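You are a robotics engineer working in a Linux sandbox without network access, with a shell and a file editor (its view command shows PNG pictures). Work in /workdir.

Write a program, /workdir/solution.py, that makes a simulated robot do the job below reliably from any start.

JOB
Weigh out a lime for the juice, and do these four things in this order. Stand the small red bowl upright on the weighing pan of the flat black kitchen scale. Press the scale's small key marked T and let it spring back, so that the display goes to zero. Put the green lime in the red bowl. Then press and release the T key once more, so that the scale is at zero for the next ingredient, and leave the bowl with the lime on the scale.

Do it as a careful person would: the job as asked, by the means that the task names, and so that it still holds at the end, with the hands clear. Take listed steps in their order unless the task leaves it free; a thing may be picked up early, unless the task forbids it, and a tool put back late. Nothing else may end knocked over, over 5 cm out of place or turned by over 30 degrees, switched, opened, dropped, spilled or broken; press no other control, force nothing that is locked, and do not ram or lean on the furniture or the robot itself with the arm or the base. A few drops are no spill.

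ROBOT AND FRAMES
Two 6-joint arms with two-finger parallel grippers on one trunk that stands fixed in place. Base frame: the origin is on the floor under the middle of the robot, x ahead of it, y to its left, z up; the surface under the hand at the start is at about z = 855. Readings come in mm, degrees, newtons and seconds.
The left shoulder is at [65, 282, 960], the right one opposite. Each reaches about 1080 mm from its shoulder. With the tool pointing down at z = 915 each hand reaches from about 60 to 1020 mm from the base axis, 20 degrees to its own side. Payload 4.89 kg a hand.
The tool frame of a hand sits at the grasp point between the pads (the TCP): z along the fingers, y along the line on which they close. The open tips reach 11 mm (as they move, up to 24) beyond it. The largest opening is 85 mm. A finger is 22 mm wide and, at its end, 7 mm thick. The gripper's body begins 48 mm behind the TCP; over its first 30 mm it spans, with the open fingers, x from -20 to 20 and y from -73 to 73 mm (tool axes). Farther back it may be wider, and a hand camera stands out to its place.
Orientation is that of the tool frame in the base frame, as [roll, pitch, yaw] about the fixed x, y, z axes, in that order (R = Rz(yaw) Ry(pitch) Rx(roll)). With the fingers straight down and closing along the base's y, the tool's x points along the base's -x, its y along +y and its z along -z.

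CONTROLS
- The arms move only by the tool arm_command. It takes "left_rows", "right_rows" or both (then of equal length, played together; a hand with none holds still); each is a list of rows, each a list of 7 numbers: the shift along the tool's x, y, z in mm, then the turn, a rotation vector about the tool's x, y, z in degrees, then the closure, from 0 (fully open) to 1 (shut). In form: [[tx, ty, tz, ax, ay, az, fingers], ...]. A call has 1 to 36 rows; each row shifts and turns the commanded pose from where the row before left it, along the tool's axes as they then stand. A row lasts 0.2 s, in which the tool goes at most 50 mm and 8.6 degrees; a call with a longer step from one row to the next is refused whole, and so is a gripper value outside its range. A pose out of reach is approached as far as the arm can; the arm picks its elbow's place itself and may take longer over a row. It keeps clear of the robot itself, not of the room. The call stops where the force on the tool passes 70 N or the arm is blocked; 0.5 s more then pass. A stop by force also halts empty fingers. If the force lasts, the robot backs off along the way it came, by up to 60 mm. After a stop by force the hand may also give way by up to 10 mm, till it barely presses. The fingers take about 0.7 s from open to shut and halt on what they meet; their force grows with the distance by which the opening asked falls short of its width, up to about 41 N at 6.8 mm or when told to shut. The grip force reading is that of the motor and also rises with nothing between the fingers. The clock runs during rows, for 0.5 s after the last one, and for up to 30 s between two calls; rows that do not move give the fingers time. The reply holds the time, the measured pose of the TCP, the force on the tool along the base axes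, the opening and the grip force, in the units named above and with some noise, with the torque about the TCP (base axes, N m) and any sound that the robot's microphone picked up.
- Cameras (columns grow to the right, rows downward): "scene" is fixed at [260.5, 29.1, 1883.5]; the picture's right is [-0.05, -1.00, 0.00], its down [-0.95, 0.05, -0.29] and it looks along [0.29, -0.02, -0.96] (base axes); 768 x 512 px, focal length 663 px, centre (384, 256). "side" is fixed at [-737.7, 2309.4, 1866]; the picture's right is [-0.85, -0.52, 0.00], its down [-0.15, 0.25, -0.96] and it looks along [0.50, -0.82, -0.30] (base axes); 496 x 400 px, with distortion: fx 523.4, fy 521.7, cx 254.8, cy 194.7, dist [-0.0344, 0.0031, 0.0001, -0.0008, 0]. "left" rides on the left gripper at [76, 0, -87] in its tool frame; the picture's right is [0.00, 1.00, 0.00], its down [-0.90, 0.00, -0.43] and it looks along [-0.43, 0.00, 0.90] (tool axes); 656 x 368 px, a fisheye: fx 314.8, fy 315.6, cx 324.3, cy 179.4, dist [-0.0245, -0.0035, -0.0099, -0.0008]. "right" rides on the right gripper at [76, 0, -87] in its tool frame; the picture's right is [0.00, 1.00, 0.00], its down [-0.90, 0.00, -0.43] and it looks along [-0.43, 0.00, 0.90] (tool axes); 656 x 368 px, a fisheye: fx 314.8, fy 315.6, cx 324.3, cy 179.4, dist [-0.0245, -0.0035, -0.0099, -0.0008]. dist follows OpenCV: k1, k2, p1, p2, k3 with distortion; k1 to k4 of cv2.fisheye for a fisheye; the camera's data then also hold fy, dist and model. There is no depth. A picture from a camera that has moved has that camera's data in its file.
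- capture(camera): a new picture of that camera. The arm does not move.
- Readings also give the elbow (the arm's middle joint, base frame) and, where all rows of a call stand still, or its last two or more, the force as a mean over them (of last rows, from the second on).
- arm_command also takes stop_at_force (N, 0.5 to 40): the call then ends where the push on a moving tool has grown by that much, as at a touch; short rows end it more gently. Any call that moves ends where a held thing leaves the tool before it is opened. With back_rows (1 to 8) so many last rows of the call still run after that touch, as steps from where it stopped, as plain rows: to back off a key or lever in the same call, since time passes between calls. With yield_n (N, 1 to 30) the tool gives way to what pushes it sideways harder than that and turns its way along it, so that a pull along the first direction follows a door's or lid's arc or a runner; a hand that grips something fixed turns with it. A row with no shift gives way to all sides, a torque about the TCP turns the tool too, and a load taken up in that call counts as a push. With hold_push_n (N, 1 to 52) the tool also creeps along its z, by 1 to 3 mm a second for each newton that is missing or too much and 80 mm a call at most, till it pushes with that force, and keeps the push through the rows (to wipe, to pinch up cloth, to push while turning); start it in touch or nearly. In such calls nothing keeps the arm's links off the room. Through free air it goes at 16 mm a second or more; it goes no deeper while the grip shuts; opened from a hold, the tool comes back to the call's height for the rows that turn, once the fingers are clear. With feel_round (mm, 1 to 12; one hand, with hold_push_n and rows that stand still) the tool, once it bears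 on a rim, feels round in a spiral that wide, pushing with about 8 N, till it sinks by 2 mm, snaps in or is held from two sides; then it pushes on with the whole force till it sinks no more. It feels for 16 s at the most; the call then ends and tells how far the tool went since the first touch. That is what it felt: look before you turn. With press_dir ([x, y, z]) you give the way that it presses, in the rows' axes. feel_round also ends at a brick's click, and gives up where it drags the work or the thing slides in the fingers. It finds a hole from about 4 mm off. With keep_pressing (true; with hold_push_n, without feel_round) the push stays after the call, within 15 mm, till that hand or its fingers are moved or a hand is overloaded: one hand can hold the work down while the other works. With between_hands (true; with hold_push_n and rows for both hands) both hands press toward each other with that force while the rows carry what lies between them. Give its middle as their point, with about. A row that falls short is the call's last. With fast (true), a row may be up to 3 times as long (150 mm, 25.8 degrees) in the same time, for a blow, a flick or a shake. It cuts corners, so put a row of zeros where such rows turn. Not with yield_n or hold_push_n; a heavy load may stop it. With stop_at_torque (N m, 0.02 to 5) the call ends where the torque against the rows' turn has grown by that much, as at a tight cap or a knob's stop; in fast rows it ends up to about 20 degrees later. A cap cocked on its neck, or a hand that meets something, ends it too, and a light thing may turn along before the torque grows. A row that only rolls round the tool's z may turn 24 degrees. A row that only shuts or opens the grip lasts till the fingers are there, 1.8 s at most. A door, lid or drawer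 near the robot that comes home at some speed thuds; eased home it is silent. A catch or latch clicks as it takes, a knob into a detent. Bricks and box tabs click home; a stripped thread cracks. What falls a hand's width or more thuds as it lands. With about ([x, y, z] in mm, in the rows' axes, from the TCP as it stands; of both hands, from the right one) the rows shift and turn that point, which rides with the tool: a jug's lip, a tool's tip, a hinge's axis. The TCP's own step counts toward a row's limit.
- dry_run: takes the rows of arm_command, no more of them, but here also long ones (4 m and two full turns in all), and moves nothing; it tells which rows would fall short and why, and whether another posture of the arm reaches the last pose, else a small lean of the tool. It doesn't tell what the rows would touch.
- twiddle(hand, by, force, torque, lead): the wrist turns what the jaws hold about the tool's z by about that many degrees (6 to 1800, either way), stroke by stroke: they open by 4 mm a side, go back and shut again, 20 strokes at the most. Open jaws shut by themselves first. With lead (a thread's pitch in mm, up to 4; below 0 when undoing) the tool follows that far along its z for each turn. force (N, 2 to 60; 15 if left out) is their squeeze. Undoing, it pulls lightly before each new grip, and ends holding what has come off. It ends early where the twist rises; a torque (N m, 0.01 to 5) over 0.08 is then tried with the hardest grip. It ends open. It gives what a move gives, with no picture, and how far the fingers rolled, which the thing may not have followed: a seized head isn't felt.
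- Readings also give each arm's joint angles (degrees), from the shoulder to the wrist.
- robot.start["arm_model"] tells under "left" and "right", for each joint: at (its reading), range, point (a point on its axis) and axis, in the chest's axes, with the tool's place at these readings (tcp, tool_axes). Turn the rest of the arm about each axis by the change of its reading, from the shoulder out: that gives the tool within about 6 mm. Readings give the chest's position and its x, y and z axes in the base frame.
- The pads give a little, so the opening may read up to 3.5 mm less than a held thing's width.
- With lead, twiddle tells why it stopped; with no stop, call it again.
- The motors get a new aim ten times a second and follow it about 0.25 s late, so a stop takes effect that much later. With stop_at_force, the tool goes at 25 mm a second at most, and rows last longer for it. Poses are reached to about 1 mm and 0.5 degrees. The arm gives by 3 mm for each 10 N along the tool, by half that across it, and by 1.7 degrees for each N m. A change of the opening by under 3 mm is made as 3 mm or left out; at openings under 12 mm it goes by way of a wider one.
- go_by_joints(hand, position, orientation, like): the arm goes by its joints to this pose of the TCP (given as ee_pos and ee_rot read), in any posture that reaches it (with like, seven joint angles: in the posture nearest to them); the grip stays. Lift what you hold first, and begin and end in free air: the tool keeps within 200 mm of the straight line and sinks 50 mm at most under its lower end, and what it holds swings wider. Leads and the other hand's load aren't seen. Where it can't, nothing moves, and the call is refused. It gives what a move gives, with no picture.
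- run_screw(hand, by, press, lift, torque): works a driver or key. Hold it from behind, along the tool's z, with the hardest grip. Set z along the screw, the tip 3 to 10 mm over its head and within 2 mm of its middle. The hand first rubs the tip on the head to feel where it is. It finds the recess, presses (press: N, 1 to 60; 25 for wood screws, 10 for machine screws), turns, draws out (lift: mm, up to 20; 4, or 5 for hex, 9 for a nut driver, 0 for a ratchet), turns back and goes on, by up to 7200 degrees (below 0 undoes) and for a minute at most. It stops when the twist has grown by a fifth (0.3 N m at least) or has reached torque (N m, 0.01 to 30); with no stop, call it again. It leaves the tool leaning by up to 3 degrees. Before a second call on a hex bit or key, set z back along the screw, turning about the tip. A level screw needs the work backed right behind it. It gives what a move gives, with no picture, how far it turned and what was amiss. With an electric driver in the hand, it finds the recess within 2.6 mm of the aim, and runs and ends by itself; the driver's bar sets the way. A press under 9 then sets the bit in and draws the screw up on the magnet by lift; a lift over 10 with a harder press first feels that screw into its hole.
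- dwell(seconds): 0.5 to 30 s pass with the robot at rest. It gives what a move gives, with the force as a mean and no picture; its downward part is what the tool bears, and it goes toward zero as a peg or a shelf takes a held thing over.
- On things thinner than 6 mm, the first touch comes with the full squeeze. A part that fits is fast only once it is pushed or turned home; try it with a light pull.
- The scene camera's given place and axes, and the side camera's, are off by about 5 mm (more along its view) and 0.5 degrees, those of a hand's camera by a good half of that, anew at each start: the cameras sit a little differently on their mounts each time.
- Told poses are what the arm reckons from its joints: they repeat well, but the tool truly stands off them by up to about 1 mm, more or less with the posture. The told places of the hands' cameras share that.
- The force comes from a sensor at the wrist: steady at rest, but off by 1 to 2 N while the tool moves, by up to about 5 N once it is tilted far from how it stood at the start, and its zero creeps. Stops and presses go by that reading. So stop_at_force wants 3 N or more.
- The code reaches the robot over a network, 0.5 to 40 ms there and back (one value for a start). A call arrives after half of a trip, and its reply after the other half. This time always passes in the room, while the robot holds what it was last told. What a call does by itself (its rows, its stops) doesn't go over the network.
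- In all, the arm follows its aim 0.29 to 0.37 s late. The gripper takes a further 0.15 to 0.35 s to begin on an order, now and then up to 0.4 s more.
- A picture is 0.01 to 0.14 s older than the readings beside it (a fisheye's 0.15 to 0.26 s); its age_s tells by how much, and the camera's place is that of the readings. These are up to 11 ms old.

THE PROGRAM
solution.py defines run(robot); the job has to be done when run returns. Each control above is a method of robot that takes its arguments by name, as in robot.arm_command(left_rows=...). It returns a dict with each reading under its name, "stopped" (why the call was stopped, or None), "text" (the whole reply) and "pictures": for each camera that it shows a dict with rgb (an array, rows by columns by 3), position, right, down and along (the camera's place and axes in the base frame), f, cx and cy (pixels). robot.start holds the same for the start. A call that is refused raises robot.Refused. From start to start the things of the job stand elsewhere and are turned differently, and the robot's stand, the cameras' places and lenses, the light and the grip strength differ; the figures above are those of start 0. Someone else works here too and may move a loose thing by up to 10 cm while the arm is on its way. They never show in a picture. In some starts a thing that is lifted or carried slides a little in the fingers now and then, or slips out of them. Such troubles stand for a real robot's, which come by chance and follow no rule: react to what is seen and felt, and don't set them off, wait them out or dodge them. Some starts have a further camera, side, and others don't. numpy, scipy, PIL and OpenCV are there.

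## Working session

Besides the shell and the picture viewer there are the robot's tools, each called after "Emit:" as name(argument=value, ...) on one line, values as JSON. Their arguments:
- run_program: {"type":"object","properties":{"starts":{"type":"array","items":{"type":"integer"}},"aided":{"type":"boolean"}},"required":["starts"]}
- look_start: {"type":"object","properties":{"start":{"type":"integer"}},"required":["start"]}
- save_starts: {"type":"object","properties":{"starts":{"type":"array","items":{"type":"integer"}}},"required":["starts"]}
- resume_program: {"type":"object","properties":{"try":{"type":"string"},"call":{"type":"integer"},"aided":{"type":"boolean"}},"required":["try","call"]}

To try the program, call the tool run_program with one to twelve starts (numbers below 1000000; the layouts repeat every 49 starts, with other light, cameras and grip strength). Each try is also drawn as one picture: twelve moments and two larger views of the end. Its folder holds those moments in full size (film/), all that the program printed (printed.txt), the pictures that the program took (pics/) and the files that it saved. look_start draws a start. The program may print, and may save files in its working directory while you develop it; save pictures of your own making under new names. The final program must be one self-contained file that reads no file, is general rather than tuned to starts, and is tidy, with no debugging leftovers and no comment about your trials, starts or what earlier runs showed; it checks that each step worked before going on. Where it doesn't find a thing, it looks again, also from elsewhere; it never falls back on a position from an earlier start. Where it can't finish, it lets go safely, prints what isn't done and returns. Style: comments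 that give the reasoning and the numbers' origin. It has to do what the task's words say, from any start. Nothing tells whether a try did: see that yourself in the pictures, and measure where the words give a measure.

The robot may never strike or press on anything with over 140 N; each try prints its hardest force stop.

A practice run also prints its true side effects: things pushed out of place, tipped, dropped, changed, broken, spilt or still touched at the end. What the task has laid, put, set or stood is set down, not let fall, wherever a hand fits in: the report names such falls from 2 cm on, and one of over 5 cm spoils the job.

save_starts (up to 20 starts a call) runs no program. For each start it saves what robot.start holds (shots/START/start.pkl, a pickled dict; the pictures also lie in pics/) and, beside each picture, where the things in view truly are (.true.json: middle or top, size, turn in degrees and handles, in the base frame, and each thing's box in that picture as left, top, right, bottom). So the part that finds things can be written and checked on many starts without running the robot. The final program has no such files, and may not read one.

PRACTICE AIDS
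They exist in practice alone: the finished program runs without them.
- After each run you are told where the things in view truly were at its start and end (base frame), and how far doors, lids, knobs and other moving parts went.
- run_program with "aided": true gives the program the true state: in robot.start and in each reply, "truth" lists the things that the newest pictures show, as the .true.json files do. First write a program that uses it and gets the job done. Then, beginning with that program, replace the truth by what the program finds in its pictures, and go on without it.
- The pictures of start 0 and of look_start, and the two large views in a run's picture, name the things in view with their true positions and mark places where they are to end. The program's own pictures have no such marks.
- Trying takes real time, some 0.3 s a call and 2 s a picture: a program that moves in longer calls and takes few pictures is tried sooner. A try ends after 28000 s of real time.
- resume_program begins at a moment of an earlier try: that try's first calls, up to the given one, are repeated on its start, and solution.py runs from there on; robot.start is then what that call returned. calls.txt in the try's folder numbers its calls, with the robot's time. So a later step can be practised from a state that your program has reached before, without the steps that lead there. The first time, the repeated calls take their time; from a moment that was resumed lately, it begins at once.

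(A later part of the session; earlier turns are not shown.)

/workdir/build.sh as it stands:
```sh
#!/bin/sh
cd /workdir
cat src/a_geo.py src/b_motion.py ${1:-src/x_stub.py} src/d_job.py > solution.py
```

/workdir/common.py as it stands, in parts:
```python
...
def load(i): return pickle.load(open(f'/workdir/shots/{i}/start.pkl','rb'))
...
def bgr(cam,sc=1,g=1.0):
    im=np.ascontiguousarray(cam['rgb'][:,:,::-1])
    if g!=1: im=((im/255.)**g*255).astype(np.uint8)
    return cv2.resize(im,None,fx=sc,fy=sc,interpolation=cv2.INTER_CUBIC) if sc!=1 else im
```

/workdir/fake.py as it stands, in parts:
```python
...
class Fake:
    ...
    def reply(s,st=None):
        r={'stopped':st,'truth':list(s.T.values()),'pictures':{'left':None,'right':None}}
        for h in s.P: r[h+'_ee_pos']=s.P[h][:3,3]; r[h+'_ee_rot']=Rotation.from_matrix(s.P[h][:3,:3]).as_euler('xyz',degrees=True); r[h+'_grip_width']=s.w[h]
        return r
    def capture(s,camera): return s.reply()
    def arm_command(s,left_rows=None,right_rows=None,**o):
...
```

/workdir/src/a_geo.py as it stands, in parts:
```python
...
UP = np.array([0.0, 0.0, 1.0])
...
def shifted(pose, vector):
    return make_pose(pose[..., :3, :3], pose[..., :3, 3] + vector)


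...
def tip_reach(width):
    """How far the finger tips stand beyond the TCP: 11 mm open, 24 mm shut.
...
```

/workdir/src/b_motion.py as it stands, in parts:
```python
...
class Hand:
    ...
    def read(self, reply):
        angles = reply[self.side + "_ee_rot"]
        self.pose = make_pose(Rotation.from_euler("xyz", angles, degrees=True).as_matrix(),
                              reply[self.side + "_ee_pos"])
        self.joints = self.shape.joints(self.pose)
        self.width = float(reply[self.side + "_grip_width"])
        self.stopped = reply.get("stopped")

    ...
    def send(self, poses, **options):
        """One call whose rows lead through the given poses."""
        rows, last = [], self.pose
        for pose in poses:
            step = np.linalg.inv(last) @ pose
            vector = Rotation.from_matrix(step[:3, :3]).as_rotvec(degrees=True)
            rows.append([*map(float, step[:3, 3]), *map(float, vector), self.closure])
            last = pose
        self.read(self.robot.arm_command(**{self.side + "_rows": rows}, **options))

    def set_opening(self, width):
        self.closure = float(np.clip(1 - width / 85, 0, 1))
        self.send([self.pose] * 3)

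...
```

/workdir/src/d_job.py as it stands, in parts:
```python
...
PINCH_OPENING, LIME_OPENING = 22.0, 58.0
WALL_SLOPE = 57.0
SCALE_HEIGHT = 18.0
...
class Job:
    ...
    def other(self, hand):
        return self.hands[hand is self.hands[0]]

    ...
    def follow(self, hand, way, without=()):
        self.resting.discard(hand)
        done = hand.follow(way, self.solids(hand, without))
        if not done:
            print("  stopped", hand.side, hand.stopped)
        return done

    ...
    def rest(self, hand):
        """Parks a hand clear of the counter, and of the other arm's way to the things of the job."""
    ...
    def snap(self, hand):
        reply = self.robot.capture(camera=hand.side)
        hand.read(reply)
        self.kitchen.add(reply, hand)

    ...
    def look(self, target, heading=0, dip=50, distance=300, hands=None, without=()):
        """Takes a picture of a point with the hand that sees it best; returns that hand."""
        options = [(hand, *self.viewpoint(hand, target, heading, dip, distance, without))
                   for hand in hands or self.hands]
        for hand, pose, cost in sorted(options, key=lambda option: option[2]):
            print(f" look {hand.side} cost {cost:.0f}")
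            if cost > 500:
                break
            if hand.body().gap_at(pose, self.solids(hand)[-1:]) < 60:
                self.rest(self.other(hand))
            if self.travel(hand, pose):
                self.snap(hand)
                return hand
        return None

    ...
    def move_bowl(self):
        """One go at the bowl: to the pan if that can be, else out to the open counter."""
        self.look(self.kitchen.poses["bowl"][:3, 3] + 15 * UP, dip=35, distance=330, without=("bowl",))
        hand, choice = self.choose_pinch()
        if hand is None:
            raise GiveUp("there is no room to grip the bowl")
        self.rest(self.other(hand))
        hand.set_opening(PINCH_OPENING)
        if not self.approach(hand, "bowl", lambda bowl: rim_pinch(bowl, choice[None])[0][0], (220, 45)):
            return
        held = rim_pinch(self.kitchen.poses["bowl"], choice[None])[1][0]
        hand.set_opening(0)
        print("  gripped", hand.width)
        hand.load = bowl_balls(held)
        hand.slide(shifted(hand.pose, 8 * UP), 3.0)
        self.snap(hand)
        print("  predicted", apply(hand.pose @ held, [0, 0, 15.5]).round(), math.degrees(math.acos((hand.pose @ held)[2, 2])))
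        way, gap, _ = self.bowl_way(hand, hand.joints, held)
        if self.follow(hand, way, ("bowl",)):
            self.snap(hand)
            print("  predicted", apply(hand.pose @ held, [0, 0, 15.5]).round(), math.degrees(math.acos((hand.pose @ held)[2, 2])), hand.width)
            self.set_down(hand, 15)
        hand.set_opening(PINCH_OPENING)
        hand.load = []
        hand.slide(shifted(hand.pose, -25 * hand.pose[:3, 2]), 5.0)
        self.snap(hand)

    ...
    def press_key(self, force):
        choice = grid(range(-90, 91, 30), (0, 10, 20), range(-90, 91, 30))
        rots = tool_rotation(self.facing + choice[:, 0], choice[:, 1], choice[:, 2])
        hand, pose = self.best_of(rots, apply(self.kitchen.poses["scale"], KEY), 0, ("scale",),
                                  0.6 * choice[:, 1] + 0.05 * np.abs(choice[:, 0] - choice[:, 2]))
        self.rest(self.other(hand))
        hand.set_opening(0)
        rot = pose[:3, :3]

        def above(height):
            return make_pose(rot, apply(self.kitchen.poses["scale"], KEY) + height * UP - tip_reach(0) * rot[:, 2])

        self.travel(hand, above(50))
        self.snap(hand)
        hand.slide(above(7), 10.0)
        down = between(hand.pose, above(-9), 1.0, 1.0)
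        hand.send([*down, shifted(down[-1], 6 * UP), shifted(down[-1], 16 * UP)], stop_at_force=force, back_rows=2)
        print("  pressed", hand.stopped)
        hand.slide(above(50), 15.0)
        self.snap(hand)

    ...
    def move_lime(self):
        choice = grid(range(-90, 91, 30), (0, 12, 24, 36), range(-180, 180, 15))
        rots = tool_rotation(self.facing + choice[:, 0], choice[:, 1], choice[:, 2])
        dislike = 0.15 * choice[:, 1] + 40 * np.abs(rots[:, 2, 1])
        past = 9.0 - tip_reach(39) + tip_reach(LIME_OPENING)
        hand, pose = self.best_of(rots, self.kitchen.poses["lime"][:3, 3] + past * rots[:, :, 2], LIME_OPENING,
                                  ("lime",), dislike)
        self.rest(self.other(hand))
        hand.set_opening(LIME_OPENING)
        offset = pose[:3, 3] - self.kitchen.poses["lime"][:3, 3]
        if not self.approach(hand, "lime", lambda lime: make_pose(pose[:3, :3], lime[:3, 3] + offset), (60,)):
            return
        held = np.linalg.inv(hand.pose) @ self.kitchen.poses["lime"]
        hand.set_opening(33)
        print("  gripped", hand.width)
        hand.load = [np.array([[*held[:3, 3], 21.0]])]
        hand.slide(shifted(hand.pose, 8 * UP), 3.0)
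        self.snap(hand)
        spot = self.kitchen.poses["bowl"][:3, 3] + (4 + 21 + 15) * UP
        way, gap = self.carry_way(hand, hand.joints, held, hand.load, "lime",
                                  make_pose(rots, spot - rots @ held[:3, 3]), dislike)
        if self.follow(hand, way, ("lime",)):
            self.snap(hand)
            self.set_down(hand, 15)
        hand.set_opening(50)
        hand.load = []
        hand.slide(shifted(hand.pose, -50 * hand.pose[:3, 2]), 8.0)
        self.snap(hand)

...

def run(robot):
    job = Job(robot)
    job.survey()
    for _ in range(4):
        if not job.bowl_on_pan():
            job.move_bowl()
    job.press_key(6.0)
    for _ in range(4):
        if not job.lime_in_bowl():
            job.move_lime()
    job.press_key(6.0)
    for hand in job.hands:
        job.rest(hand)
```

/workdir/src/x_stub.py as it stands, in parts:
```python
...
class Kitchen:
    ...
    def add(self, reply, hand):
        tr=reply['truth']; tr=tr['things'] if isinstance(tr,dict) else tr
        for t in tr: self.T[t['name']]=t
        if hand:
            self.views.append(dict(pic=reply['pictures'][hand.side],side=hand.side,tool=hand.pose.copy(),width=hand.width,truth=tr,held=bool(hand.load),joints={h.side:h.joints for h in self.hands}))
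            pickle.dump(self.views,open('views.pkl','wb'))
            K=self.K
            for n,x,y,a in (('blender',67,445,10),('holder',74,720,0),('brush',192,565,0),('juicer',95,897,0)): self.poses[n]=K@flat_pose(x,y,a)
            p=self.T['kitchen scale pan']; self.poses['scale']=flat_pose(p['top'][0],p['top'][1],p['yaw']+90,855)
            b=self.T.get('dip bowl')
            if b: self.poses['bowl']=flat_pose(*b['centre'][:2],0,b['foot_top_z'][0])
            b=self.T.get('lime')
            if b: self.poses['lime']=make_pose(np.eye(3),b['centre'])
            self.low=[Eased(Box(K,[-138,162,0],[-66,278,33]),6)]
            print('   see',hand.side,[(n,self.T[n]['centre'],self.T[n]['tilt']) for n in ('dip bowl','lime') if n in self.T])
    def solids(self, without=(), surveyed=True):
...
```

Emit:
run_program(starts=[0,2,13], aided=true)

```text
start 0: the program crashed; ended at 7 s after 4 calls; force stops 0; side effects: none; picture: runs/006_start0/film.png
truly, at the start (base frame, mm): dip bowl middle [825.0, 370.0, 871.0], turned -90.0 degrees; kitchen scale pan top [648.0, -280.0, 873.0], turned -90.0 degrees; kitchen scale tare button middle [544.0, -335.0, 874.0], slid to -0.0 (shut 0.0, open 2.0); lime middle [627.0, -156.0, 876.0], turned 177.0 degrees; blender lid middle [715.0, 165.0, 1244.0], turned -70.0 degrees; blender jar middle [723.0, 143.0, 1126.0], turned -70.0 degrees; wooden turner middle [721.0, 440.0, 1012.0], turned -90.0 degrees; wooden spoon middle [731.0, 422.0, 1000.0], turned -85.0 degrees; wooden spoon middle [708.0, 457.0, 1016.0], turned -90.0 degrees; mug middle [700.0, 251.0, 1389.0], turned -125.0 degrees; mug middle [693.0, 360.0, 1391.0], turned -115.0 degrees; blender dial middle [618.0, 148.0, 930.0],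 turned to 0.0 degrees (shut 0.0, open 90.0); blender base middle [715.0, 165.0, 947.0], turned -80.0 degrees; utensil holder middle [722.0, 440.0, 940.0], turned -90.0 degrees; carrot piece middle [546.0, -100.0, 870.0], turned -90.0 degrees; kitchen scale middle [630.0, -280.0, 864.0], turned -90.0 degrees
truly, at the end (base frame, mm): dip bowl middle [825.0, 370.0, 871.0], turned -90.0 degrees; kitchen scale pan top [648.0, -280.0, 873.0], turned -90.0 degrees; kitchen scale tare button middle [544.0, -335.0, 874.0], slid to -0.0 (shut 0.0, open 2.0); lime middle [627.0, -156.0, 876.0], turned 177.0 degrees; blender lid middle [715.0, 165.0, 1244.0], turned -70.0 degrees; carrot piece middle [546.0, -100.0, 870.0], turned -90.0 degrees; blender jar middle [723.0, 143.0, 1126.0], turned -70.0 degrees; blender dial middle [618.0, 148.0, 930.0], turned to 0.0 degrees (shut 0.0, open 90.0); wooden turner middle [721.0, 440.0, 1012.0], turned -90.0 degrees; wooden spoon middle [708.0, 457.0, 1016.0], turned -90.0 degrees; carrot piece middle [546.0, -60.0, 870.0], turned -90.0 degrees; kitchen scale middle [630.0, -280.0, 864.0], turned -90.0 degrees; wooden spoon middle [731.0, 422.0, 1000.0], turned -85.0 degrees; mug middle [693.0, 360.0, 1391.0], turned -115.0 degrees; mug middle [700.0, 251.0, 1389.0], turned -125.0 degrees; carrot piece middle [546.0, -20.0, 870.0], turned -90.0 degrees
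truly, parts that move: kitchen scale tare button slides from 0 (shut) to 2 (open) mm: -0 at the start, -0 to -0 on the way, -0 at the end; blender dial turns from 0 (shut) to 90 (open) degrees: 0 at the start, 0 to 0 on the way, 0 at the end
 look right cost 4
  travel right gap 24.1 len 298
Traceback (most recent call last):
  File "solution.py", line 934, in run
    job.survey()
    ~~~~~~~~~~^^
  File "solution.py", line 696, in survey
    self.look(apply(frame, [200, along, 30]), dip=38, distance=480)
    ~~~~~~~~~^^^^^^^^^^^^^^^^^^^^^^^^^^^^^^^^^^^^^^^^^^^^^^^^^^^^^^
  File "solution.py", line 682, in look
    self.snap(hand)
    ~~~~~~~~~^^^^^^
  File "solution.py", line 647, in snap
    hand.read(reply)
    ~~~~~~~~~^^^^^^^
  File "solution.py", line 422, in read
    angles = reply[self.side + "_ee_rot"]
             ~~~~~^^^^^^^^^^^^^^^^^^^^^^^
KeyError: 'right_ee_rot'

start 2: the program crashed; ended at 3 s after 2 calls; force stops 0; side effects: none; picture: runs/006_start2/film.png
truly, at the start (base frame, mm): dip bowl middle [925.0, 420.0, 871.0], turned -90.0 degrees; kitchen scale pan top [748.0, -230.0, 873.0], turned -90.0 degrees; kitchen scale tare button middle [644.0, -285.0, 874.0], slid to -0.0 (shut 0.0, open 2.0); lime middle [776.0, -2.0, 876.0], turned 61.0 degrees; blender lid middle [815.0, 215.0, 1244.0], turned -70.0 degrees; blender dial middle [718.0, 198.0, 930.0], turned to 0.0 degrees (shut 0.0, open 90.0); carrot piece middle [646.0, -50.0, 870.0], turned -90.0 degrees; blender jar middle [823.0, 193.0, 1126.0], turned -70.0 degrees; kitchen scale middle [730.0, -230.0, 864.0], turned -90.0 degrees; chilli jar middle [796.0, -208.0, 1388.0], turned -97.0 degrees; turmeric jar middle [801.0, -267.0, 1388.0], turned -52.0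 degrees; cumin jar middle [800.0, -140.0, 1388.0], turned -142.0 degrees; carrot piece middle [646.0, -10.0, 870.0], turned -90.0 degrees; jam jar middle [794.0, -463.0, 1227.0], turned -123.0 degrees; mug middle [800.0, 301.0, 1389.0], turned -125.0 degrees; carrot piece middle [646.0, 30.0, 870.0], turned -90.0 degrees
truly, at the end (base frame, mm): dip bowl middle [925.0, 420.0, 871.0], turned -90.0 degrees; kitchen scale pan top [748.0, -230.0, 873.0], turned -90.0 degrees; kitchen scale tare button middle [644.0, -285.0, 874.0], slid to -0.0 (shut 0.0, open 2.0); lime middle [776.0, -2.0, 876.0], turned 61.0 degrees; carrot piece middle [646.0, -50.0, 870.0], turned -90.0 degrees; blender lid middle [815.0, 215.0, 1244.0], turned -70.0 degrees; chilli jar middle [796.0, -208.0, 1388.0], turned -97.0 degrees; carrot piece middle [646.0, -10.0, 870.0], turned -90.0 degrees; blender dial middle [718.0, 198.0, 930.0], turned to 0.0 degrees (shut 0.0, open 90.0); cumin jar middle [800.0, -140.0, 1388.0], turned -142.0 degrees; kitchen scale middle [730.0, -230.0, 864.0], turned -90.0 degrees; blender jar middle [823.0, 193.0, 1126.0], turned -70.0 degrees; turmeric jar middle [801.0, -267.0, 1388.0], turned -52.0 degrees; carrot piece middle [646.0, 30.0, 870.0], turned -90.0 degrees; anise tea box middle [794.0, -22.0, 1381.0], turned -92.0 degrees; jam jar middle [794.0, -463.0, 1227.0], turned -123.0 degrees
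truly, parts that move: kitchen scale tare button slides from 0 (shut) to 2 (open) mm: -0 at the start, -0 to -0 on the way, -0 at the end; blender dial turns from 0 (shut) to 90 (open) degrees: 0 at the start, 0 to 0 on the way, 0 at the end
 look right cost 4
  travel right gap 16.0 len 262
Traceback (most recent call last):
  File "solution.py", line 934, in run
    job.survey()
    ~~~~~~~~~~^^
  File "solution.py", line 696, in survey
    self.look(apply(frame, [200, along, 30]), dip=38, distance=480)
    ~~~~~~~~~^^^^^^^^^^^^^^^^^^^^^^^^^^^^^^^^^^^^^^^^^^^^^^^^^^^^^^
  File "solution.py", line 682, in look
    self.snap(hand)
    ~~~~~~~~~^^^^^^
  File "solution.py", line 647, in snap
    hand.read(reply)
    ~~~~~~~~~^^^^^^^
  File "solution.py", line 422, in read
    angles = reply[self.side + "_ee_rot"]
             ~~~~~^^^^^^^^^^^^^^^^^^^^^^^
KeyError: 'right_ee_rot'

start 13: the program crashed; ended at 5 s after 3 calls; force stops 0; side effects: none; picture: runs/006_start13/film.png
truly, at the start (base frame, mm): dip bowl middle [935.0, 362.0, 871.0], turned 12.0 degrees; kitchen scale pan top [698.0, -330.0, 873.0], turned -90.0 degrees; kitchen scale tare button middle [594.0, -385.0, 874.0], slid to -0.0 (shut 0.0, open 2.0); lime middle [667.0, -147.0, 876.0], turned 89.0 degrees; carrot piece middle [596.0, -150.0, 870.0], turned -90.0 degrees; carrot piece middle [596.0, -110.0, 870.0], turned -90.0 degrees; carrot piece middle [596.0, -70.0, 870.0], turned -90.0 degrees; kitchen scale middle [680.0, -330.0, 864.0], turned -90.0 degrees; anise tea box middle [744.0, -122.0, 1381.0], turned -92.0 degrees; blender dial middle [668.0, 98.0, 930.0], turned to 0.0 degrees (shut 0.0, open 90.0); cumin jar middle [750.0, -240.0, 1388.0], turned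 -142.0 degrees; chilli jar middle [746.0, -308.0, 1388.0], turned -97.0 degrees; blender jar middle [773.0, 93.0, 1126.0], turned -70.0 degrees; wooden spoon middle [758.0, 407.0, 1016.0], turned -90.0 degrees; juicer dial middle [752.0, 471.0, 925.0], turned to 0.0 degrees (shut 0.0, open 60.0); turmeric jar middle [751.0, -367.0, 1388.0], turned -52.0 degrees
truly, at the end (base frame, mm): dip bowl middle [935.0, 362.0, 871.0], turned 12.0 degrees; kitchen scale pan top [698.0, -330.0, 873.0], turned -90.0 degrees; kitchen scale tare button middle [594.0, -385.0, 874.0], slid to -0.0 (shut 0.0, open 2.0); lime middle [667.0, -147.0, 876.0], turned 89.0 degrees; carrot piece middle [596.0, -150.0, 870.0], turned -90.0 degrees; chilli jar middle [746.0, -308.0, 1388.0], turned -97.0 degrees; cumin jar middle [750.0, -240.0, 1388.0], turned -142.0 degrees; carrot piece middle [596.0, -110.0, 870.0], turned -90.0 degrees; kitchen scale middle [680.0, -330.0, 864.0], turned -90.0 degrees; turmeric jar middle [751.0, -367.0, 1388.0], turned -52.0 degrees; carrot piece middle [596.0, -70.0, 870.0], turned -90.0 degrees; anise tea box middle [744.0, -122.0, 1381.0], turned -92.0 degrees; jam jar middle [744.0, -563.0, 1227.0], turned -123.0 degrees; chilli jar middle [816.0, -305.0, 1388.0], turned -120.0 degrees; wooden spoon middle [758.0, 407.0, 1016.0], turned -90.0 degrees; juicer dial middle [752.0, 471.0, 925.0], turned to 0.0 degrees (shut 0.0, open 60.0)
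truly, parts that move: kitchen scale tare button slides from 0 (shut) to 2 (open) mm: -0 at the start, -0 to -0 on the way, -0 at the end; blender dial turns from 0 (shut) to 90 (open) degrees: 0 at the start, 0 to 0 on the way, 0 at the end; juicer dial turns from 0 (shut) to 60 (open) degrees: 0 at the start, 0 to 0 on the way, 0 at the end; plate cabinet door turns from 0 (shut) to 92 (open) degrees: 0 at the start, 0 to 0 on the way, 0 at the end
 look right cost 4
  travel right gap 24.1 len 307
Traceback (most recent call last):
  File "solution.py", line 934, in run
    job.survey()
    ~~~~~~~~~~^^
  File "solution.py", line 696, in survey
    self.look(apply(frame, [200, along, 30]), dip=38, distance=480)
    ~~~~~~~~~^^^^^^^^^^^^^^^^^^^^^^^^^^^^^^^^^^^^^^^^^^^^^^^^^^^^^^
  File "solution.py", line 682, in look
    self.snap(hand)
    ~~~~~~~~~^^^^^^
  File "solution.py", line 647, in snap
    hand.read(reply)
    ~~~~~~~~~^^^^^^^
  File "solution.py", line 422, in read
    angles = reply[self.side + "_ee_rot"]
             ~~~~~^^^^^^^^^^^^^^^^^^^^^^^
KeyError: 'right_ee_rot'
```

```bash
cd /workdir; python3 - <<'E'
s=open('src/d_job.py').read()
s=s.replace("        hand.read(reply)\n        self.kitchen.add","        self.kitchen.add")
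open('src/d_job.py','w').write(s)
E
./build.sh; cat runs/006_start0/calls.txt
```

```text
1 2.3 s arm_command
2 4.0 s arm_command
3 6.9 s arm_command
4 6.9 s capture
```

Emit:
run_program(starts=[0,2], aided=true)

```text
start 0: the program ran to its end; ended at 121 s after 58 calls; force stops 0; side effects: none; picture: runs/007_start0/film.png
truly, at the start (base frame, mm): dip bowl middle [825.0, 370.0, 871.0], turned -90.0 degrees; kitchen scale pan top [648.0, -280.0, 873.0], turned -90.0 degrees; kitchen scale tare button middle [544.0, -335.0, 874.0], slid to -0.0 (shut 0.0, open 2.0); lime middle [627.0, -156.0, 876.0], turned 177.0 degrees; blender lid middle [715.0, 165.0, 1244.0], turned -70.0 degrees; blender jar middle [723.0, 143.0, 1126.0], turned -70.0 degrees; wooden turner middle [721.0, 440.0, 1012.0], turned -90.0 degrees; wooden spoon middle [731.0, 422.0, 1000.0], turned -85.0 degrees; wooden spoon middle [708.0, 457.0, 1016.0], turned -90.0 degrees; mug middle [700.0, 251.0, 1389.0], turned -125.0 degrees; mug middle [693.0, 360.0, 1391.0], turned -115.0 degrees; blender dial middle [618.0, 148.0, 930.0], turned to 0.0 degrees (shut 0.0, open 90.0); blender base middle [715.0, 165.0, 947.0], turned -80.0 degrees; utensil holder middle [722.0, 440.0, 940.0], turned -90.0 degrees; carrot piece middle [546.0, -100.0, 870.0], turned -90.0 degrees; kitchen scale middle [630.0, -280.0, 864.0], turned -90.0 degrees
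truly, at the end (base frame, mm): dip bowl middle [645.0, -281.0, 889.0], turned 178.0 degrees; kitchen scale pan top [648.0, -280.0, 873.0], turned -90.0 degrees; kitchen scale tare button middle [544.0, -335.0, 874.0], slid to -0.0 (shut 0.0, open 2.0); lime middle [631.0, -270.0, 897.0], turned -137.0 degrees; jam cabinet door middle [632.0, -573.0, 1308.0], turned to 0.0 degrees (shut 0.0, open 92.0); blender dial middle [618.0, 148.0, 930.0], turned to 0.0 degrees (shut 0.0, open 90.0); blender jar middle [723.0, 143.0, 1126.0], turned -70.0 degrees; honey jar middle [694.0, -716.0, 1222.0], turned -57.0 degrees; blender lid middle [715.0, 165.0, 1244.0], turned -70.0 degrees; wooden turner middle [721.0, 440.0, 1012.0], turned -90.0 degrees; wooden spoon middle [708.0, 457.0, 1016.0], turned -89.0 degrees; wooden spoon middle [731.0, 422.0, 1000.0], turned -85.0 degrees; evaporated milk tin middle [694.0, -514.0, 905.0], turned -80.0 degrees; evaporated milk tin middle [695.0, -616.0, 905.0], turned -154.0 degrees; tin cabinet door middle [632.0, -801.0, 1308.0], turned to 0.0 degrees (shut 0.0, open 92.0); blender base middle [715.0, 165.0, 947.0], turned -80.0 degrees
truly, parts that move: kitchen scale tare button slides from 0 (shut) to 2 (open) mm: -0 at the start, -0 to -0 on the way, -0 at the end; blender dial turns from 0 (shut) to 90 (open) degrees: 0 at the start, 0 to 0 on the way, 0 at the end; juicer dial turns from 0 (shut) to 60 (open) degrees: 0 at the start, 0 to 0 on the way, 0 at the end; jam cabinet door turns from 0 (shut) to 92 (open) degrees: 0 at the start, 0 to 0 on the way, 0 at the end; linen drawer slides from 0 (shut) to 300 (open) mm: 0 at the start, 0 to 0 on the way, 0 at the end; tin cabinet door turns from 0 (shut) to 92 (open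) degrees: 0 at the start, 0 to 0 on the way, 0 at the end
7
   see left [('dip bowl', [825.0, 370.0, 871.0], 0), ('lime', [627.0, -156.0, 876.0], 0)]
 look left cost 18
  travel left gap 16.0 len 434
   see left [('dip bowl', [825.0, 370.0, 871.0], 0), ('lime', [627.0, -156.0, 876.0], 0)]
 pinch left [231.  57.  18.  -1.   9.] score 20.3 gap 15.0
  carry bowl left end 22.0 gap 13.3 worst 40
  travel right gap 16.0 len 515
  approach 220 gap 14.9
   see left [('dip bowl', [825.0, 370.0, 871.0], 0), ('lime', [627.0, -156.0, 876.0], 0)]
  approach 45 gap 14.9
   see left [('dip bowl', [825.0, 370.0, 871.0], 0), ('lime', [627.0, -156.0, 876.0], 0)]
  approach 0 gap 14.9
  gripped 6.4
   see left [('dip bowl', [824.0, 370.0, 882.0], 6), ('lime', [627.0, -156.0, 876.0], 0)]
  predicted [825. 370. 878.] 0.28900601114987534
  carry bowl left end 22.0 gap 12.1 worst 40
   see left [('dip bowl', [647.0, -282.0, 906.0], 7), ('lime', [627.0, -156.0, 876.0], 0)]
  predicted [ 648. -281.  903.] 0.09196521520742496 6.1
  set down stopped in row 13 (left hand): the force on the tool changed by as much as was asked; the commanded pose now lies on the row's line, as far along as the tool got [ 610.1 -243.4  909.8]
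   see left [('dip bowl', [646.0, -283.0, 889.0], 0), ('lime', [627.0, -156.0, 876.0], 0)]
 best right 21.0
  travel left gap 22.4 len 890
  travel right gap 27.2 len 516
   see right [('dip bowl', [646.0, -283.0, 889.0], 0), ('lime', [627.0, -156.0, 876.0], 0)]
  pressed None
   see right [('dip bowl', [646.0, -283.0, 889.0], 0), ('lime', [627.0, -156.0, 876.0], 0)]
 best right 19.8
  approach 60 gap 13.2
   see right [('dip bowl', [646.0, -283.0, 889.0], 0), ('lime', [627.0, -156.0, 876.0], 0)]
  approach 0 gap 13.3
  gripped 36.8
   see right [('dip bowl', [646.0, -283.0, 889.0], 0), ('lime', [628.0, -156.0, 884.0], 1)]
  carry lime right end 26.0 gap 16.9 worst 10
   see right [('dip bowl', [646.0, -283.0, 889.0], 0), ('lime', [647.0, -283.0, 913.0], 12)]
  set down stopped in row 11 (right hand): the force on the tool changed by as much as was asked; the commanded pose now lies on the row's line, as far along as the tool got [ 645.3 -279.8  912.5]
   see right [('dip bowl', [645.0, -281.0, 889.0], 0), ('lime', [631.0, -270.0, 897.0], 64)]
 best right 21.6
  travel right gap 12.6 len 373
   see right [('dip bowl', [645.0, -281.0, 889.0], 0), ('lime', [631.0, -270.0, 897.0], 64)]
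  pressed None
   see right [('dip bowl', [645.0, -281.0, 889.0], 0), ('lime', [631.0, -270.0, 897.0], 64)]
  travel right gap 27.3 len 528

start 2: the program ran to its end; ended at 117 s after 56 calls; force stops 0; side effects: none; picture: runs/007_start2/film.png
truly, at the start (base frame, mm): dip bowl middle [925.0, 420.0, 871.0], turned -90.0 degrees; kitchen scale pan top [748.0, -230.0, 873.0], turned -90.0 degrees; kitchen scale tare button middle [644.0, -285.0, 874.0], slid to -0.0 (shut 0.0, open 2.0); lime middle [776.0, -2.0, 876.0], turned 61.0 degrees; blender lid middle [815.0, 215.0, 1244.0], turned -70.0 degrees; blender dial middle [718.0, 198.0, 930.0], turned to 0.0 degrees (shut 0.0, open 90.0); carrot piece middle [646.0, -50.0, 870.0], turned -90.0 degrees; blender jar middle [823.0, 193.0, 1126.0], turned -70.0 degrees; kitchen scale middle [730.0, -230.0, 864.0], turned -90.0 degrees; chilli jar middle [796.0, -208.0, 1388.0], turned -97.0 degrees; turmeric jar middle [801.0, -267.0, 1388.0], turned -52.0 degrees; cumin jar middle [800.0, -140.0, 1388.0], turned -142.0 degrees; carrot piece middle [646.0, -10.0, 870.0], turned -90.0 degrees; jam jar middle [794.0, -463.0, 1227.0], turned -123.0 degrees; mug middle [800.0, 301.0, 1389.0], turned -125.0 degrees; carrot piece middle [646.0, 30.0, 870.0], turned -90.0 degrees
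truly, at the end (base frame, mm): dip bowl middle [745.0, -231.0, 889.0], turned -172.0 degrees; kitchen scale pan top [748.0, -230.0, 873.0], turned -90.0 degrees; kitchen scale tare button middle [644.0, -285.0, 874.0], slid to -0.0 (shut 0.0, open 2.0); lime middle [735.0, -218.0, 897.0], turned 20.0 degrees; jam cabinet door middle [732.0, -523.0, 1308.0], turned to 0.0 degrees (shut 0.0, open 92.0); jam jar middle [794.0, -463.0, 1227.0], turned -123.0 degrees; caramel jar middle [794.0, -568.0, 1220.0], turned -108.0 degrees; blender dial middle [718.0, 198.0, 930.0], turned to 0.0 degrees (shut 0.0, open 90.0); blender jar middle [823.0, 193.0, 1126.0], turned -70.0 degrees; blender lid middle [815.0, 215.0, 1244.0], turned -70.0 degrees; wooden turner middle [821.0, 490.0, 1012.0], turned -90.0 degrees; wooden spoon middle [808.0, 507.0, 1016.0], turned -89.0 degrees; wooden spoon middle [831.0, 472.0, 1000.0], turned -85.0 degrees; evaporated milk tin middle [794.0, -464.0, 905.0], turned -80.0 degrees; evaporated milk tin middle [795.0, -566.0, 905.0], turned -154.0 degrees; tin cabinet door middle [732.0, -751.0, 1308.0], turned to 0.0 degrees (shut 0.0, open 92.0)
truly, parts that move: kitchen scale tare button slides from 0 (shut) to 2 (open) mm: -0 at the start, -0 to -0 on the way, -0 at the end; blender dial turns from 0 (shut) to 90 (open) degrees: 0 at the start, 0 to 0 on the way, 0 at the end; juicer dial turns from 0 (shut) to 60 (open) degrees: 0 at the start, 0 to 0 on the way, 0 at the end; linen drawer slides from 0 (shut) to 300 (open) mm: 0 at the start, 0 to 0 on the way, 0 at the end; jam cabinet door turns from 0 (shut) to 92 (open) degrees: 0 at the start, 0 to 0 on the way, 0 at the end; tin cabinet door turns from 0 (shut) to 92 (open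) degrees: 0 at the start, 0 to 0 on the way, 0 at the end
vel left gap 16.0 len 503
   see left [('dip bowl', [925.0, 420.0, 871.0], 0), ('lime', [776.0, -2.0, 876.0], 0)]
 look left cost 18
  travel left gap 16.0 len 346
   see left [('dip bowl', [925.0, 420.0, 871.0], 0), ('lime', [776.0, -2.0, 876.0], 0)]
 pinch left [231.  57.  18.  -1.   9.] score 20.3 gap 15.0
  carry bowl left end 22.0 gap 13.3 worst 42
  travel right gap 16.0 len 419
  approach 220 gap 11.6
   see left [('dip bowl', [925.0, 420.0, 871.0], 0), ('lime', [776.0, -2.0, 876.0], 0)]
  approach 45 gap 15.0
   see left [('dip bowl', [925.0, 420.0, 871.0], 0), ('lime', [776.0, -2.0, 876.0], 0)]
  approach 0 gap 15.0
  gripped 6.4
   see left [('dip bowl', [925.0, 419.0, 883.0], 6), ('lime', [776.0, -2.0, 876.0], 0)]
  predicted [925. 420. 878.] 0.2081918475974767
  carry bowl left end 22.0 gap 13.3 worst 36
   see left [('dip bowl', [746.0, -231.0, 910.0], 8), ('lime', [776.0, -2.0, 876.0], 0)]
  predicted [ 748. -230.  905.] 0.1859784675893667 6.0
  set down stopped in row 16 (left hand): the force on the tool changed by as much as was asked; the commanded pose now lies on the row's line, as far along as the tool got [ 704.2 -198.8  909.6]
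   see left [('dip bowl', [747.0, -232.0, 889.0], 0), ('lime', [776.0, -2.0, 876.0], 0)]
 best right 20.9
  travel left gap 22.5 len 810
  travel right gap 27.2 len 544
   see right [('dip bowl', [747.0, -232.0, 889.0], 0), ('lime', [776.0, -2.0, 876.0], 0)]
  pressed None
   see right [('dip bowl', [747.0, -232.0, 889.0], 0), ('lime', [776.0, -2.0, 876.0], 0)]
 best right 19.1
  approach 60 gap 14.1
   see right [('dip bowl', [747.0, -232.0, 889.0], 0), ('lime', [776.0, -2.0, 876.0], 0)]
  approach 0 gap 14.1
  gripped 37.2
   see right [('dip bowl', [747.0, -232.0, 889.0], 0), ('lime', [776.0, -2.0, 884.0], 1)]
  carry lime right end 26.0 gap 16.0 worst 11
   see right [('dip bowl', [747.0, -232.0, 889.0], 0), ('lime', [748.0, -231.0, 913.0], 12)]
  set down stopped in row 11 (right hand): the force on the tool changed by as much as was asked; the commanded pose now lies on the row's line, as far along as the tool got [ 745.6 -230.3  913.1]
   see right [('dip bowl', [745.0, -231.0, 889.0], 0), ('lime', [735.0, -218.0, 897.0], 66)]
 best right 22.0
  travel right gap 23.8 len 204
   see right [('dip bowl', [745.0, -231.0, 889.0], 0), ('lime', [735.0, -218.0, 897.0], 66)]
  pressed None
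   see right [('dip bowl', [745.0, -231.0, 889.0], 0), ('lime', [735.0, -218.0, 897.0], 66)]
  travel right gap 27.1 len 461
```

View /workdir/runs/007_start0/film.png

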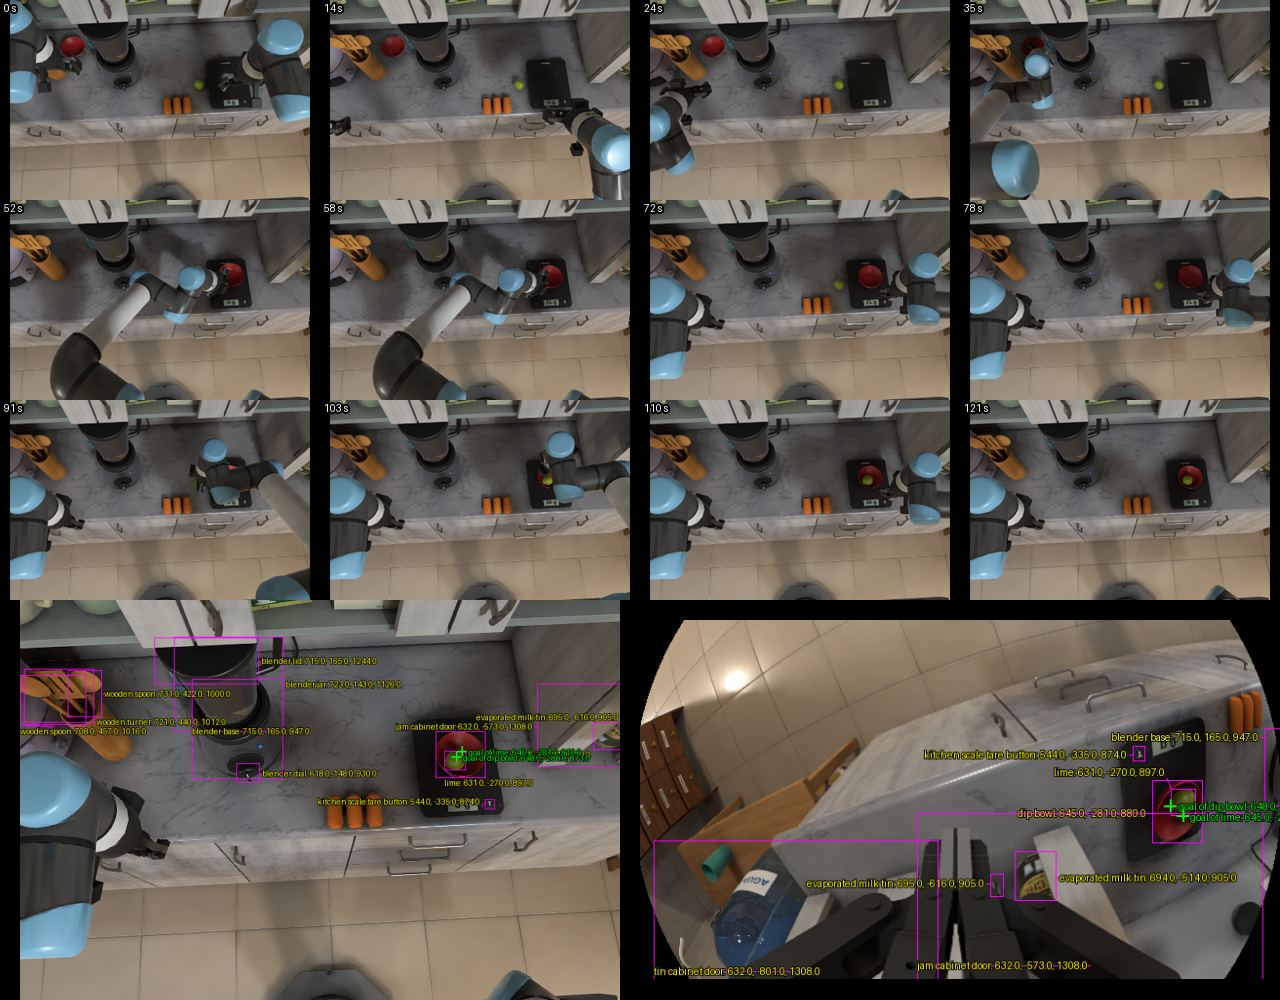

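```bash
cd /workdir; ls runs/007_start0 runs/007_start0/pics; cat runs/007_start0/calls.txt | tr '\n' ';'; python3 - <<'E'
import pickle,numpy as np
V=pickle.load(open('runs/007_start0/views.pkl','rb'))
for i,v in enumerate(V): print(i,v['side'],v['tool'][:3,3].round(1),v['tool'][:3,2].round(2),v['width'],v['held'])
E
```

```text
runs/007_start0:
calls.txt
film
film.png
pics
printed.txt
solution.py
views.pkl

runs/007_start0/pics:
000_left.json
000_left.png
000_right.json
000_right.png
000_scene.json
000_scene.png
000_side.json
000_side.png
005_right.json
005_right.png
007_left.json
007_left.png
010_left.json
010_left.png
012_left.json
012_left.png
018_left.json
018_left.png
020_left.json
020_left.png
025_left.json
025_left.png
030_left.json
030_left.png
036_left.json
036_left.png
042_right.json
042_right.png
047_right.json
047_right.png
051_right.json
051_right.png
056_right.json
056_right.png
058_right.json
058_right.png
065_right.json
065_right.png
069_right.json
069_right.png
074_right.json
074_right.png
1 2.3 s arm_command;2 4.0 s arm_command;3 6.9 s arm_command;4 6.9 s capture;5 10.3 s arm_command;6 10.3 s capture;7 14.4 s arm_command;8 14.4 s capture;9 17.7 s arm_command;10 17.7 s capture;11 23.7 s arm_command;12 25.6 s arm_command;13 29.8 s arm_command;14 29.8 s capture;15 33.4 s arm_command;16 33.4 s capture;17 35.3 s arm_command;18 37.0 s arm_command;19 38.3 s arm_command;20 38.3 s capture;21 46.7 s arm_command;22 51.8 s arm_command;23 51.8 s capture;24 52.9 s arm_command;25 56.1 s arm_command;26 58.0 s arm_command;27 59.6 s arm_command;28 59.7 s capture;29 65.8 s arm_command;30 67.9 s arm_command;31 71.6 s arm_command;32 71.6 s capture;33 73.3 s arm_command;34 77.9 s arm_command;35 79.2 s arm_command;36 79.2 s capture;37 81.2 s arm_command;38 85.5 s arm_command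;39 85.5 s capture;40 87.5 s arm_command;41 90.0 s arm_command;42 91.3 s arm_command;43 91.3 s capture;44 95.3 s arm_command;45 95.3 s capture;46 96.4 s arm_command;47 99.1 s arm_command;48 100.8 s arm_command;49 102.9 s arm_command;50 102.9 s capture;51 104.8 s arm_command;52 110.2 s arm_command;53 110.3 s capture;54 112.0 s arm_command;55 116.5 s arm_command;56 117.8 s arm_command;57 117.8 s capture;58 121.5 s arm_command;0 right [ 441.8 -229.9 1156.4] [ 0.5   0.   -0.87] 85.1 False
1 left [ 440.8  150.5 1157.8] [ 0.5   0.   -0.87] 85.1 False
2 left [ 441.6  440.9 1158.2] [ 0.5   0.   -0.87] 85.1 False
3 left [ 582.8  371.  1060.1] [ 0.64  0.   -0.77] 85.1 False
4 left [580.9 332.1 969.5] [ 0.5   0.04 -0.86] 22.4 False
5 left [762.  347.6 928.1] [ 0.58  0.24 -0.78] 22.4 False
6 left [787.6 331.5 900.3] [ 0.56  0.21 -0.8 ] 6.4 True
7 left [ 609.6 -243.   924.8] [ 0.2  -0.57 -0.8 ] 6.1 True
8 left [ 604.8 -228.6  929.1] [ 0.2  -0.57 -0.8 ] 22.1 False
9 right [ 544.2 -335.1  949.7] [-0. -0. -1.] 0.0 False
10 right [ 543.7 -334.8  949.9] [-0. -0. -1.] 0.0 False
11 right [ 639.3 -117.8  939.6] [ 0.1   0.09 -0.99] 57.6 False
12 right [ 627.5 -155.9  897.9] [ 0.  0. -1.] 36.8 True
13 right [ 645.5 -279.9  926.1] [ 0.1  -0.19 -0.98] 36.5 True
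14 right [ 639.7 -270.3  961. ] [ 0.1  -0.19 -0.98] 50.6 False
15 right [ 544.7 -335.7  949.5] [ 0.    0.01 -1.  ] 0.0 False
16 right [ 544.  -334.9  949.8] [ 0.01  0.01 -1.  ] 0.0 False
```

```bash
cd /workdir; cat > vv.py <<'E'
import pickle,sys,numpy as np,cv2
from common import *
run=sys.argv[1]; V=pickle.load(open(f'runs/{run}/views.pkl','rb'))
ids=list(map(int,sys.argv[2:]))
ims=[bgr(V[i]['pic'],1,0.7) for i in ids]
for im,i in zip(ims,ids): cv2.putText(im,str(i),(5,20),0,0.7,(0,255,255),2)
while len(ims)%2: ims.append(0*ims[0])
cv2.imwrite('v/a.png',np.vstack([np.hstack(ims[k:k+2]) for k in range(0,len(ims),2)]))
E
python3 vv.py 007_start0 9 10 15 16 6 7
```

```text
(no output)
```

View /workdir/v/a.png

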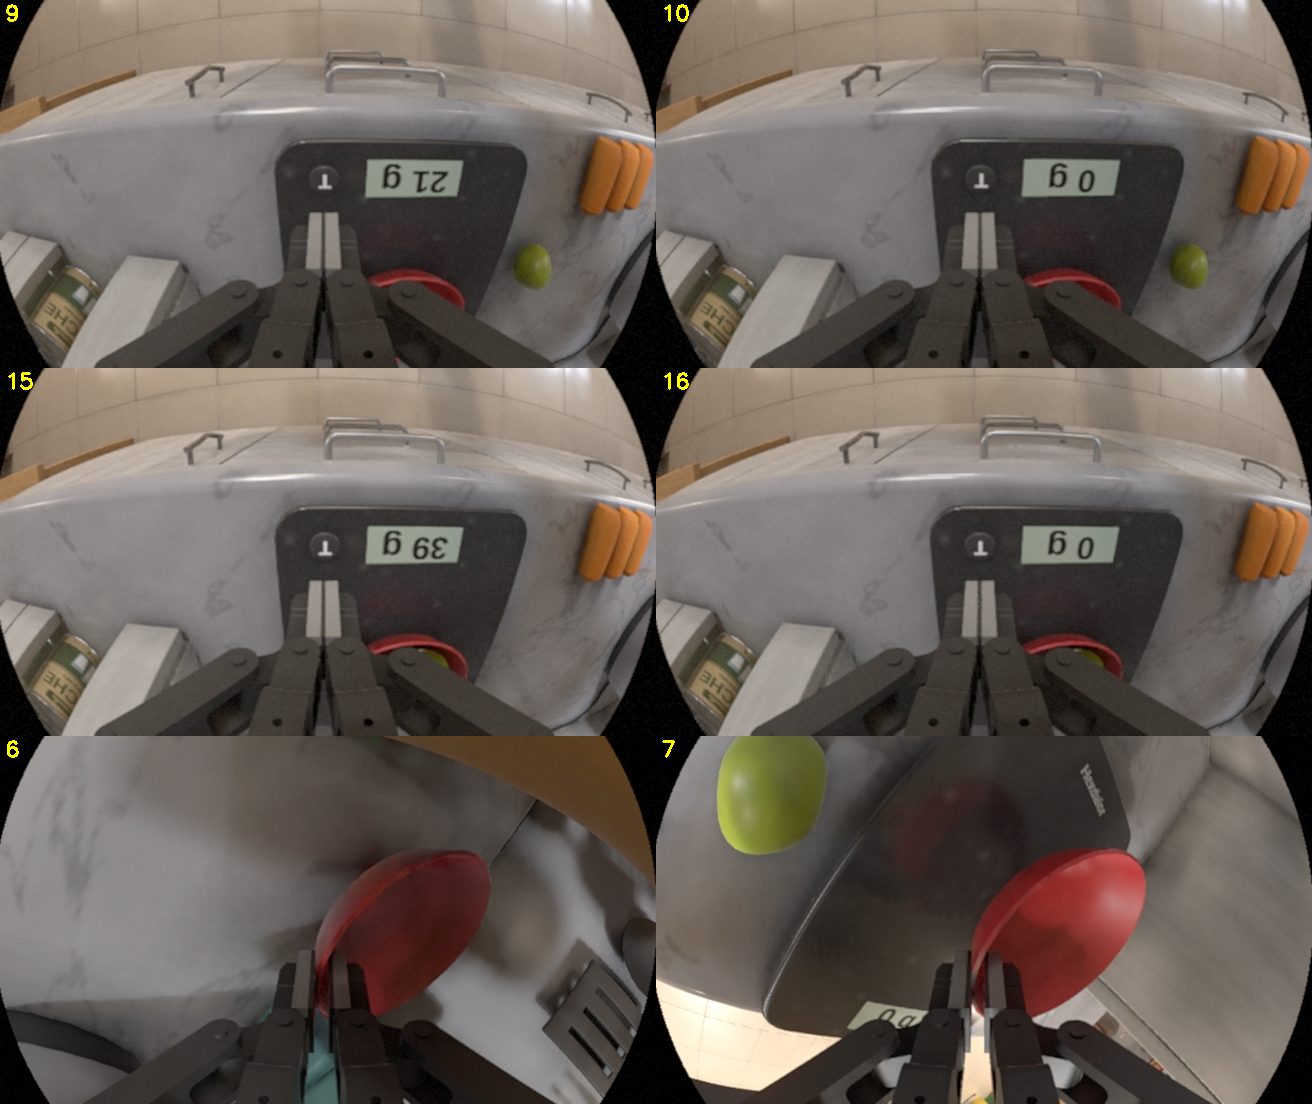

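```bash
cd /workdir
python3 - <<'E'
s=open('src/d_job.py').read()
s=s.replace('''        hand.send([*down, shifted(down[-1], 6 * UP), shifted(down[-1], 16 * UP)], stop_at_force=force, back_rows=2)
        print("  pressed", hand.stopped)
''','''        hand.send(down, stop_at_force=force)
        print("  pressed", hand.stopped, hand.pose[2, 3] - tip_reach(0))
''')
s=s.replace("WALL_SLOPE = 57.0","WALL_SLOPE = 62.0")
s=s.replace('''        if self.follow(hand, way, ("bowl",)):''','''        if way is not None and self.follow(hand, way, ("bowl",)):''')
s=s.replace('''        if self.follow(hand, way, ("lime",)):''','''        if way is not None and self.follow(hand, way, ("lime",)):''')
s=s.replace('''        self.rest(self.other(hand))
        hand.set_opening(LIME_OPENING)''','''        self.look(self.kitchen.poses["lime"][:3, 3], dip=55, distance=300, hands=[hand], without=("lime",))
        self.rest(self.other(hand))
        hand.set_opening(LIME_OPENING)''')
s=s.replace('''def run(robot):
    job = Job(robot)
''','''def run(robot):
    try:
        run2(robot)
    except Exception:
        import traceback; print(traceback.format_exc())

def run2(robot):
    job = Job(robot)
''')
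s=s.replace('''    job.press_key(6.0)
    for hand in''','''    job.press_key(6.0)
    job.look(job.kitchen.poses["scale"][:3, 3], dip=55, distance=300, without=("lime","bowl","scale"))
    for hand in''')
s=s.replace('''    job.press_key(6.0)
    for _ in''','''    job.look(job.kitchen.poses["scale"][:3, 3], dip=55, distance=300, without=("lime","bowl","scale"))
    job.press_key(6.0)
    for _ in''')
open('src/d_job.py','w').write(s)
s=open('src/x_stub.py').read()
s=s.replace("import pickle\n","""import pickle,builtins
def print(*a):
    with open('log.txt','a') as f: builtins.print(*a,file=f)
""")
s=s.replace("for n in ('dip bowl','lime') if","for n in ('dip bowl','lime','kitchen scale') if")
open('src/x_stub.py','w').write(s)
s=open('src/b_motion.py').read()
s=s.replace('''        self.read(self.robot.arm_command(**{self.side + "_rows": rows}, **options))''','''        reply = self.robot.arm_command(**{self.side + "_rows": rows}, **options)
        self.read(reply)
        print("    >", self.side, len(rows), options, round(self.width, 1), reply.get(self.side + "_ft_force"), (self.stopped or "")[:150], reply.get("sound", ""), [k for k in reply if not k.startswith(("left", "right", "chest", "t", "stopped", "pictures"))])  # DEBUG''')
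open('src/b_motion.py','w').write(s)
E
./build.sh
```

```text
(no output)
```

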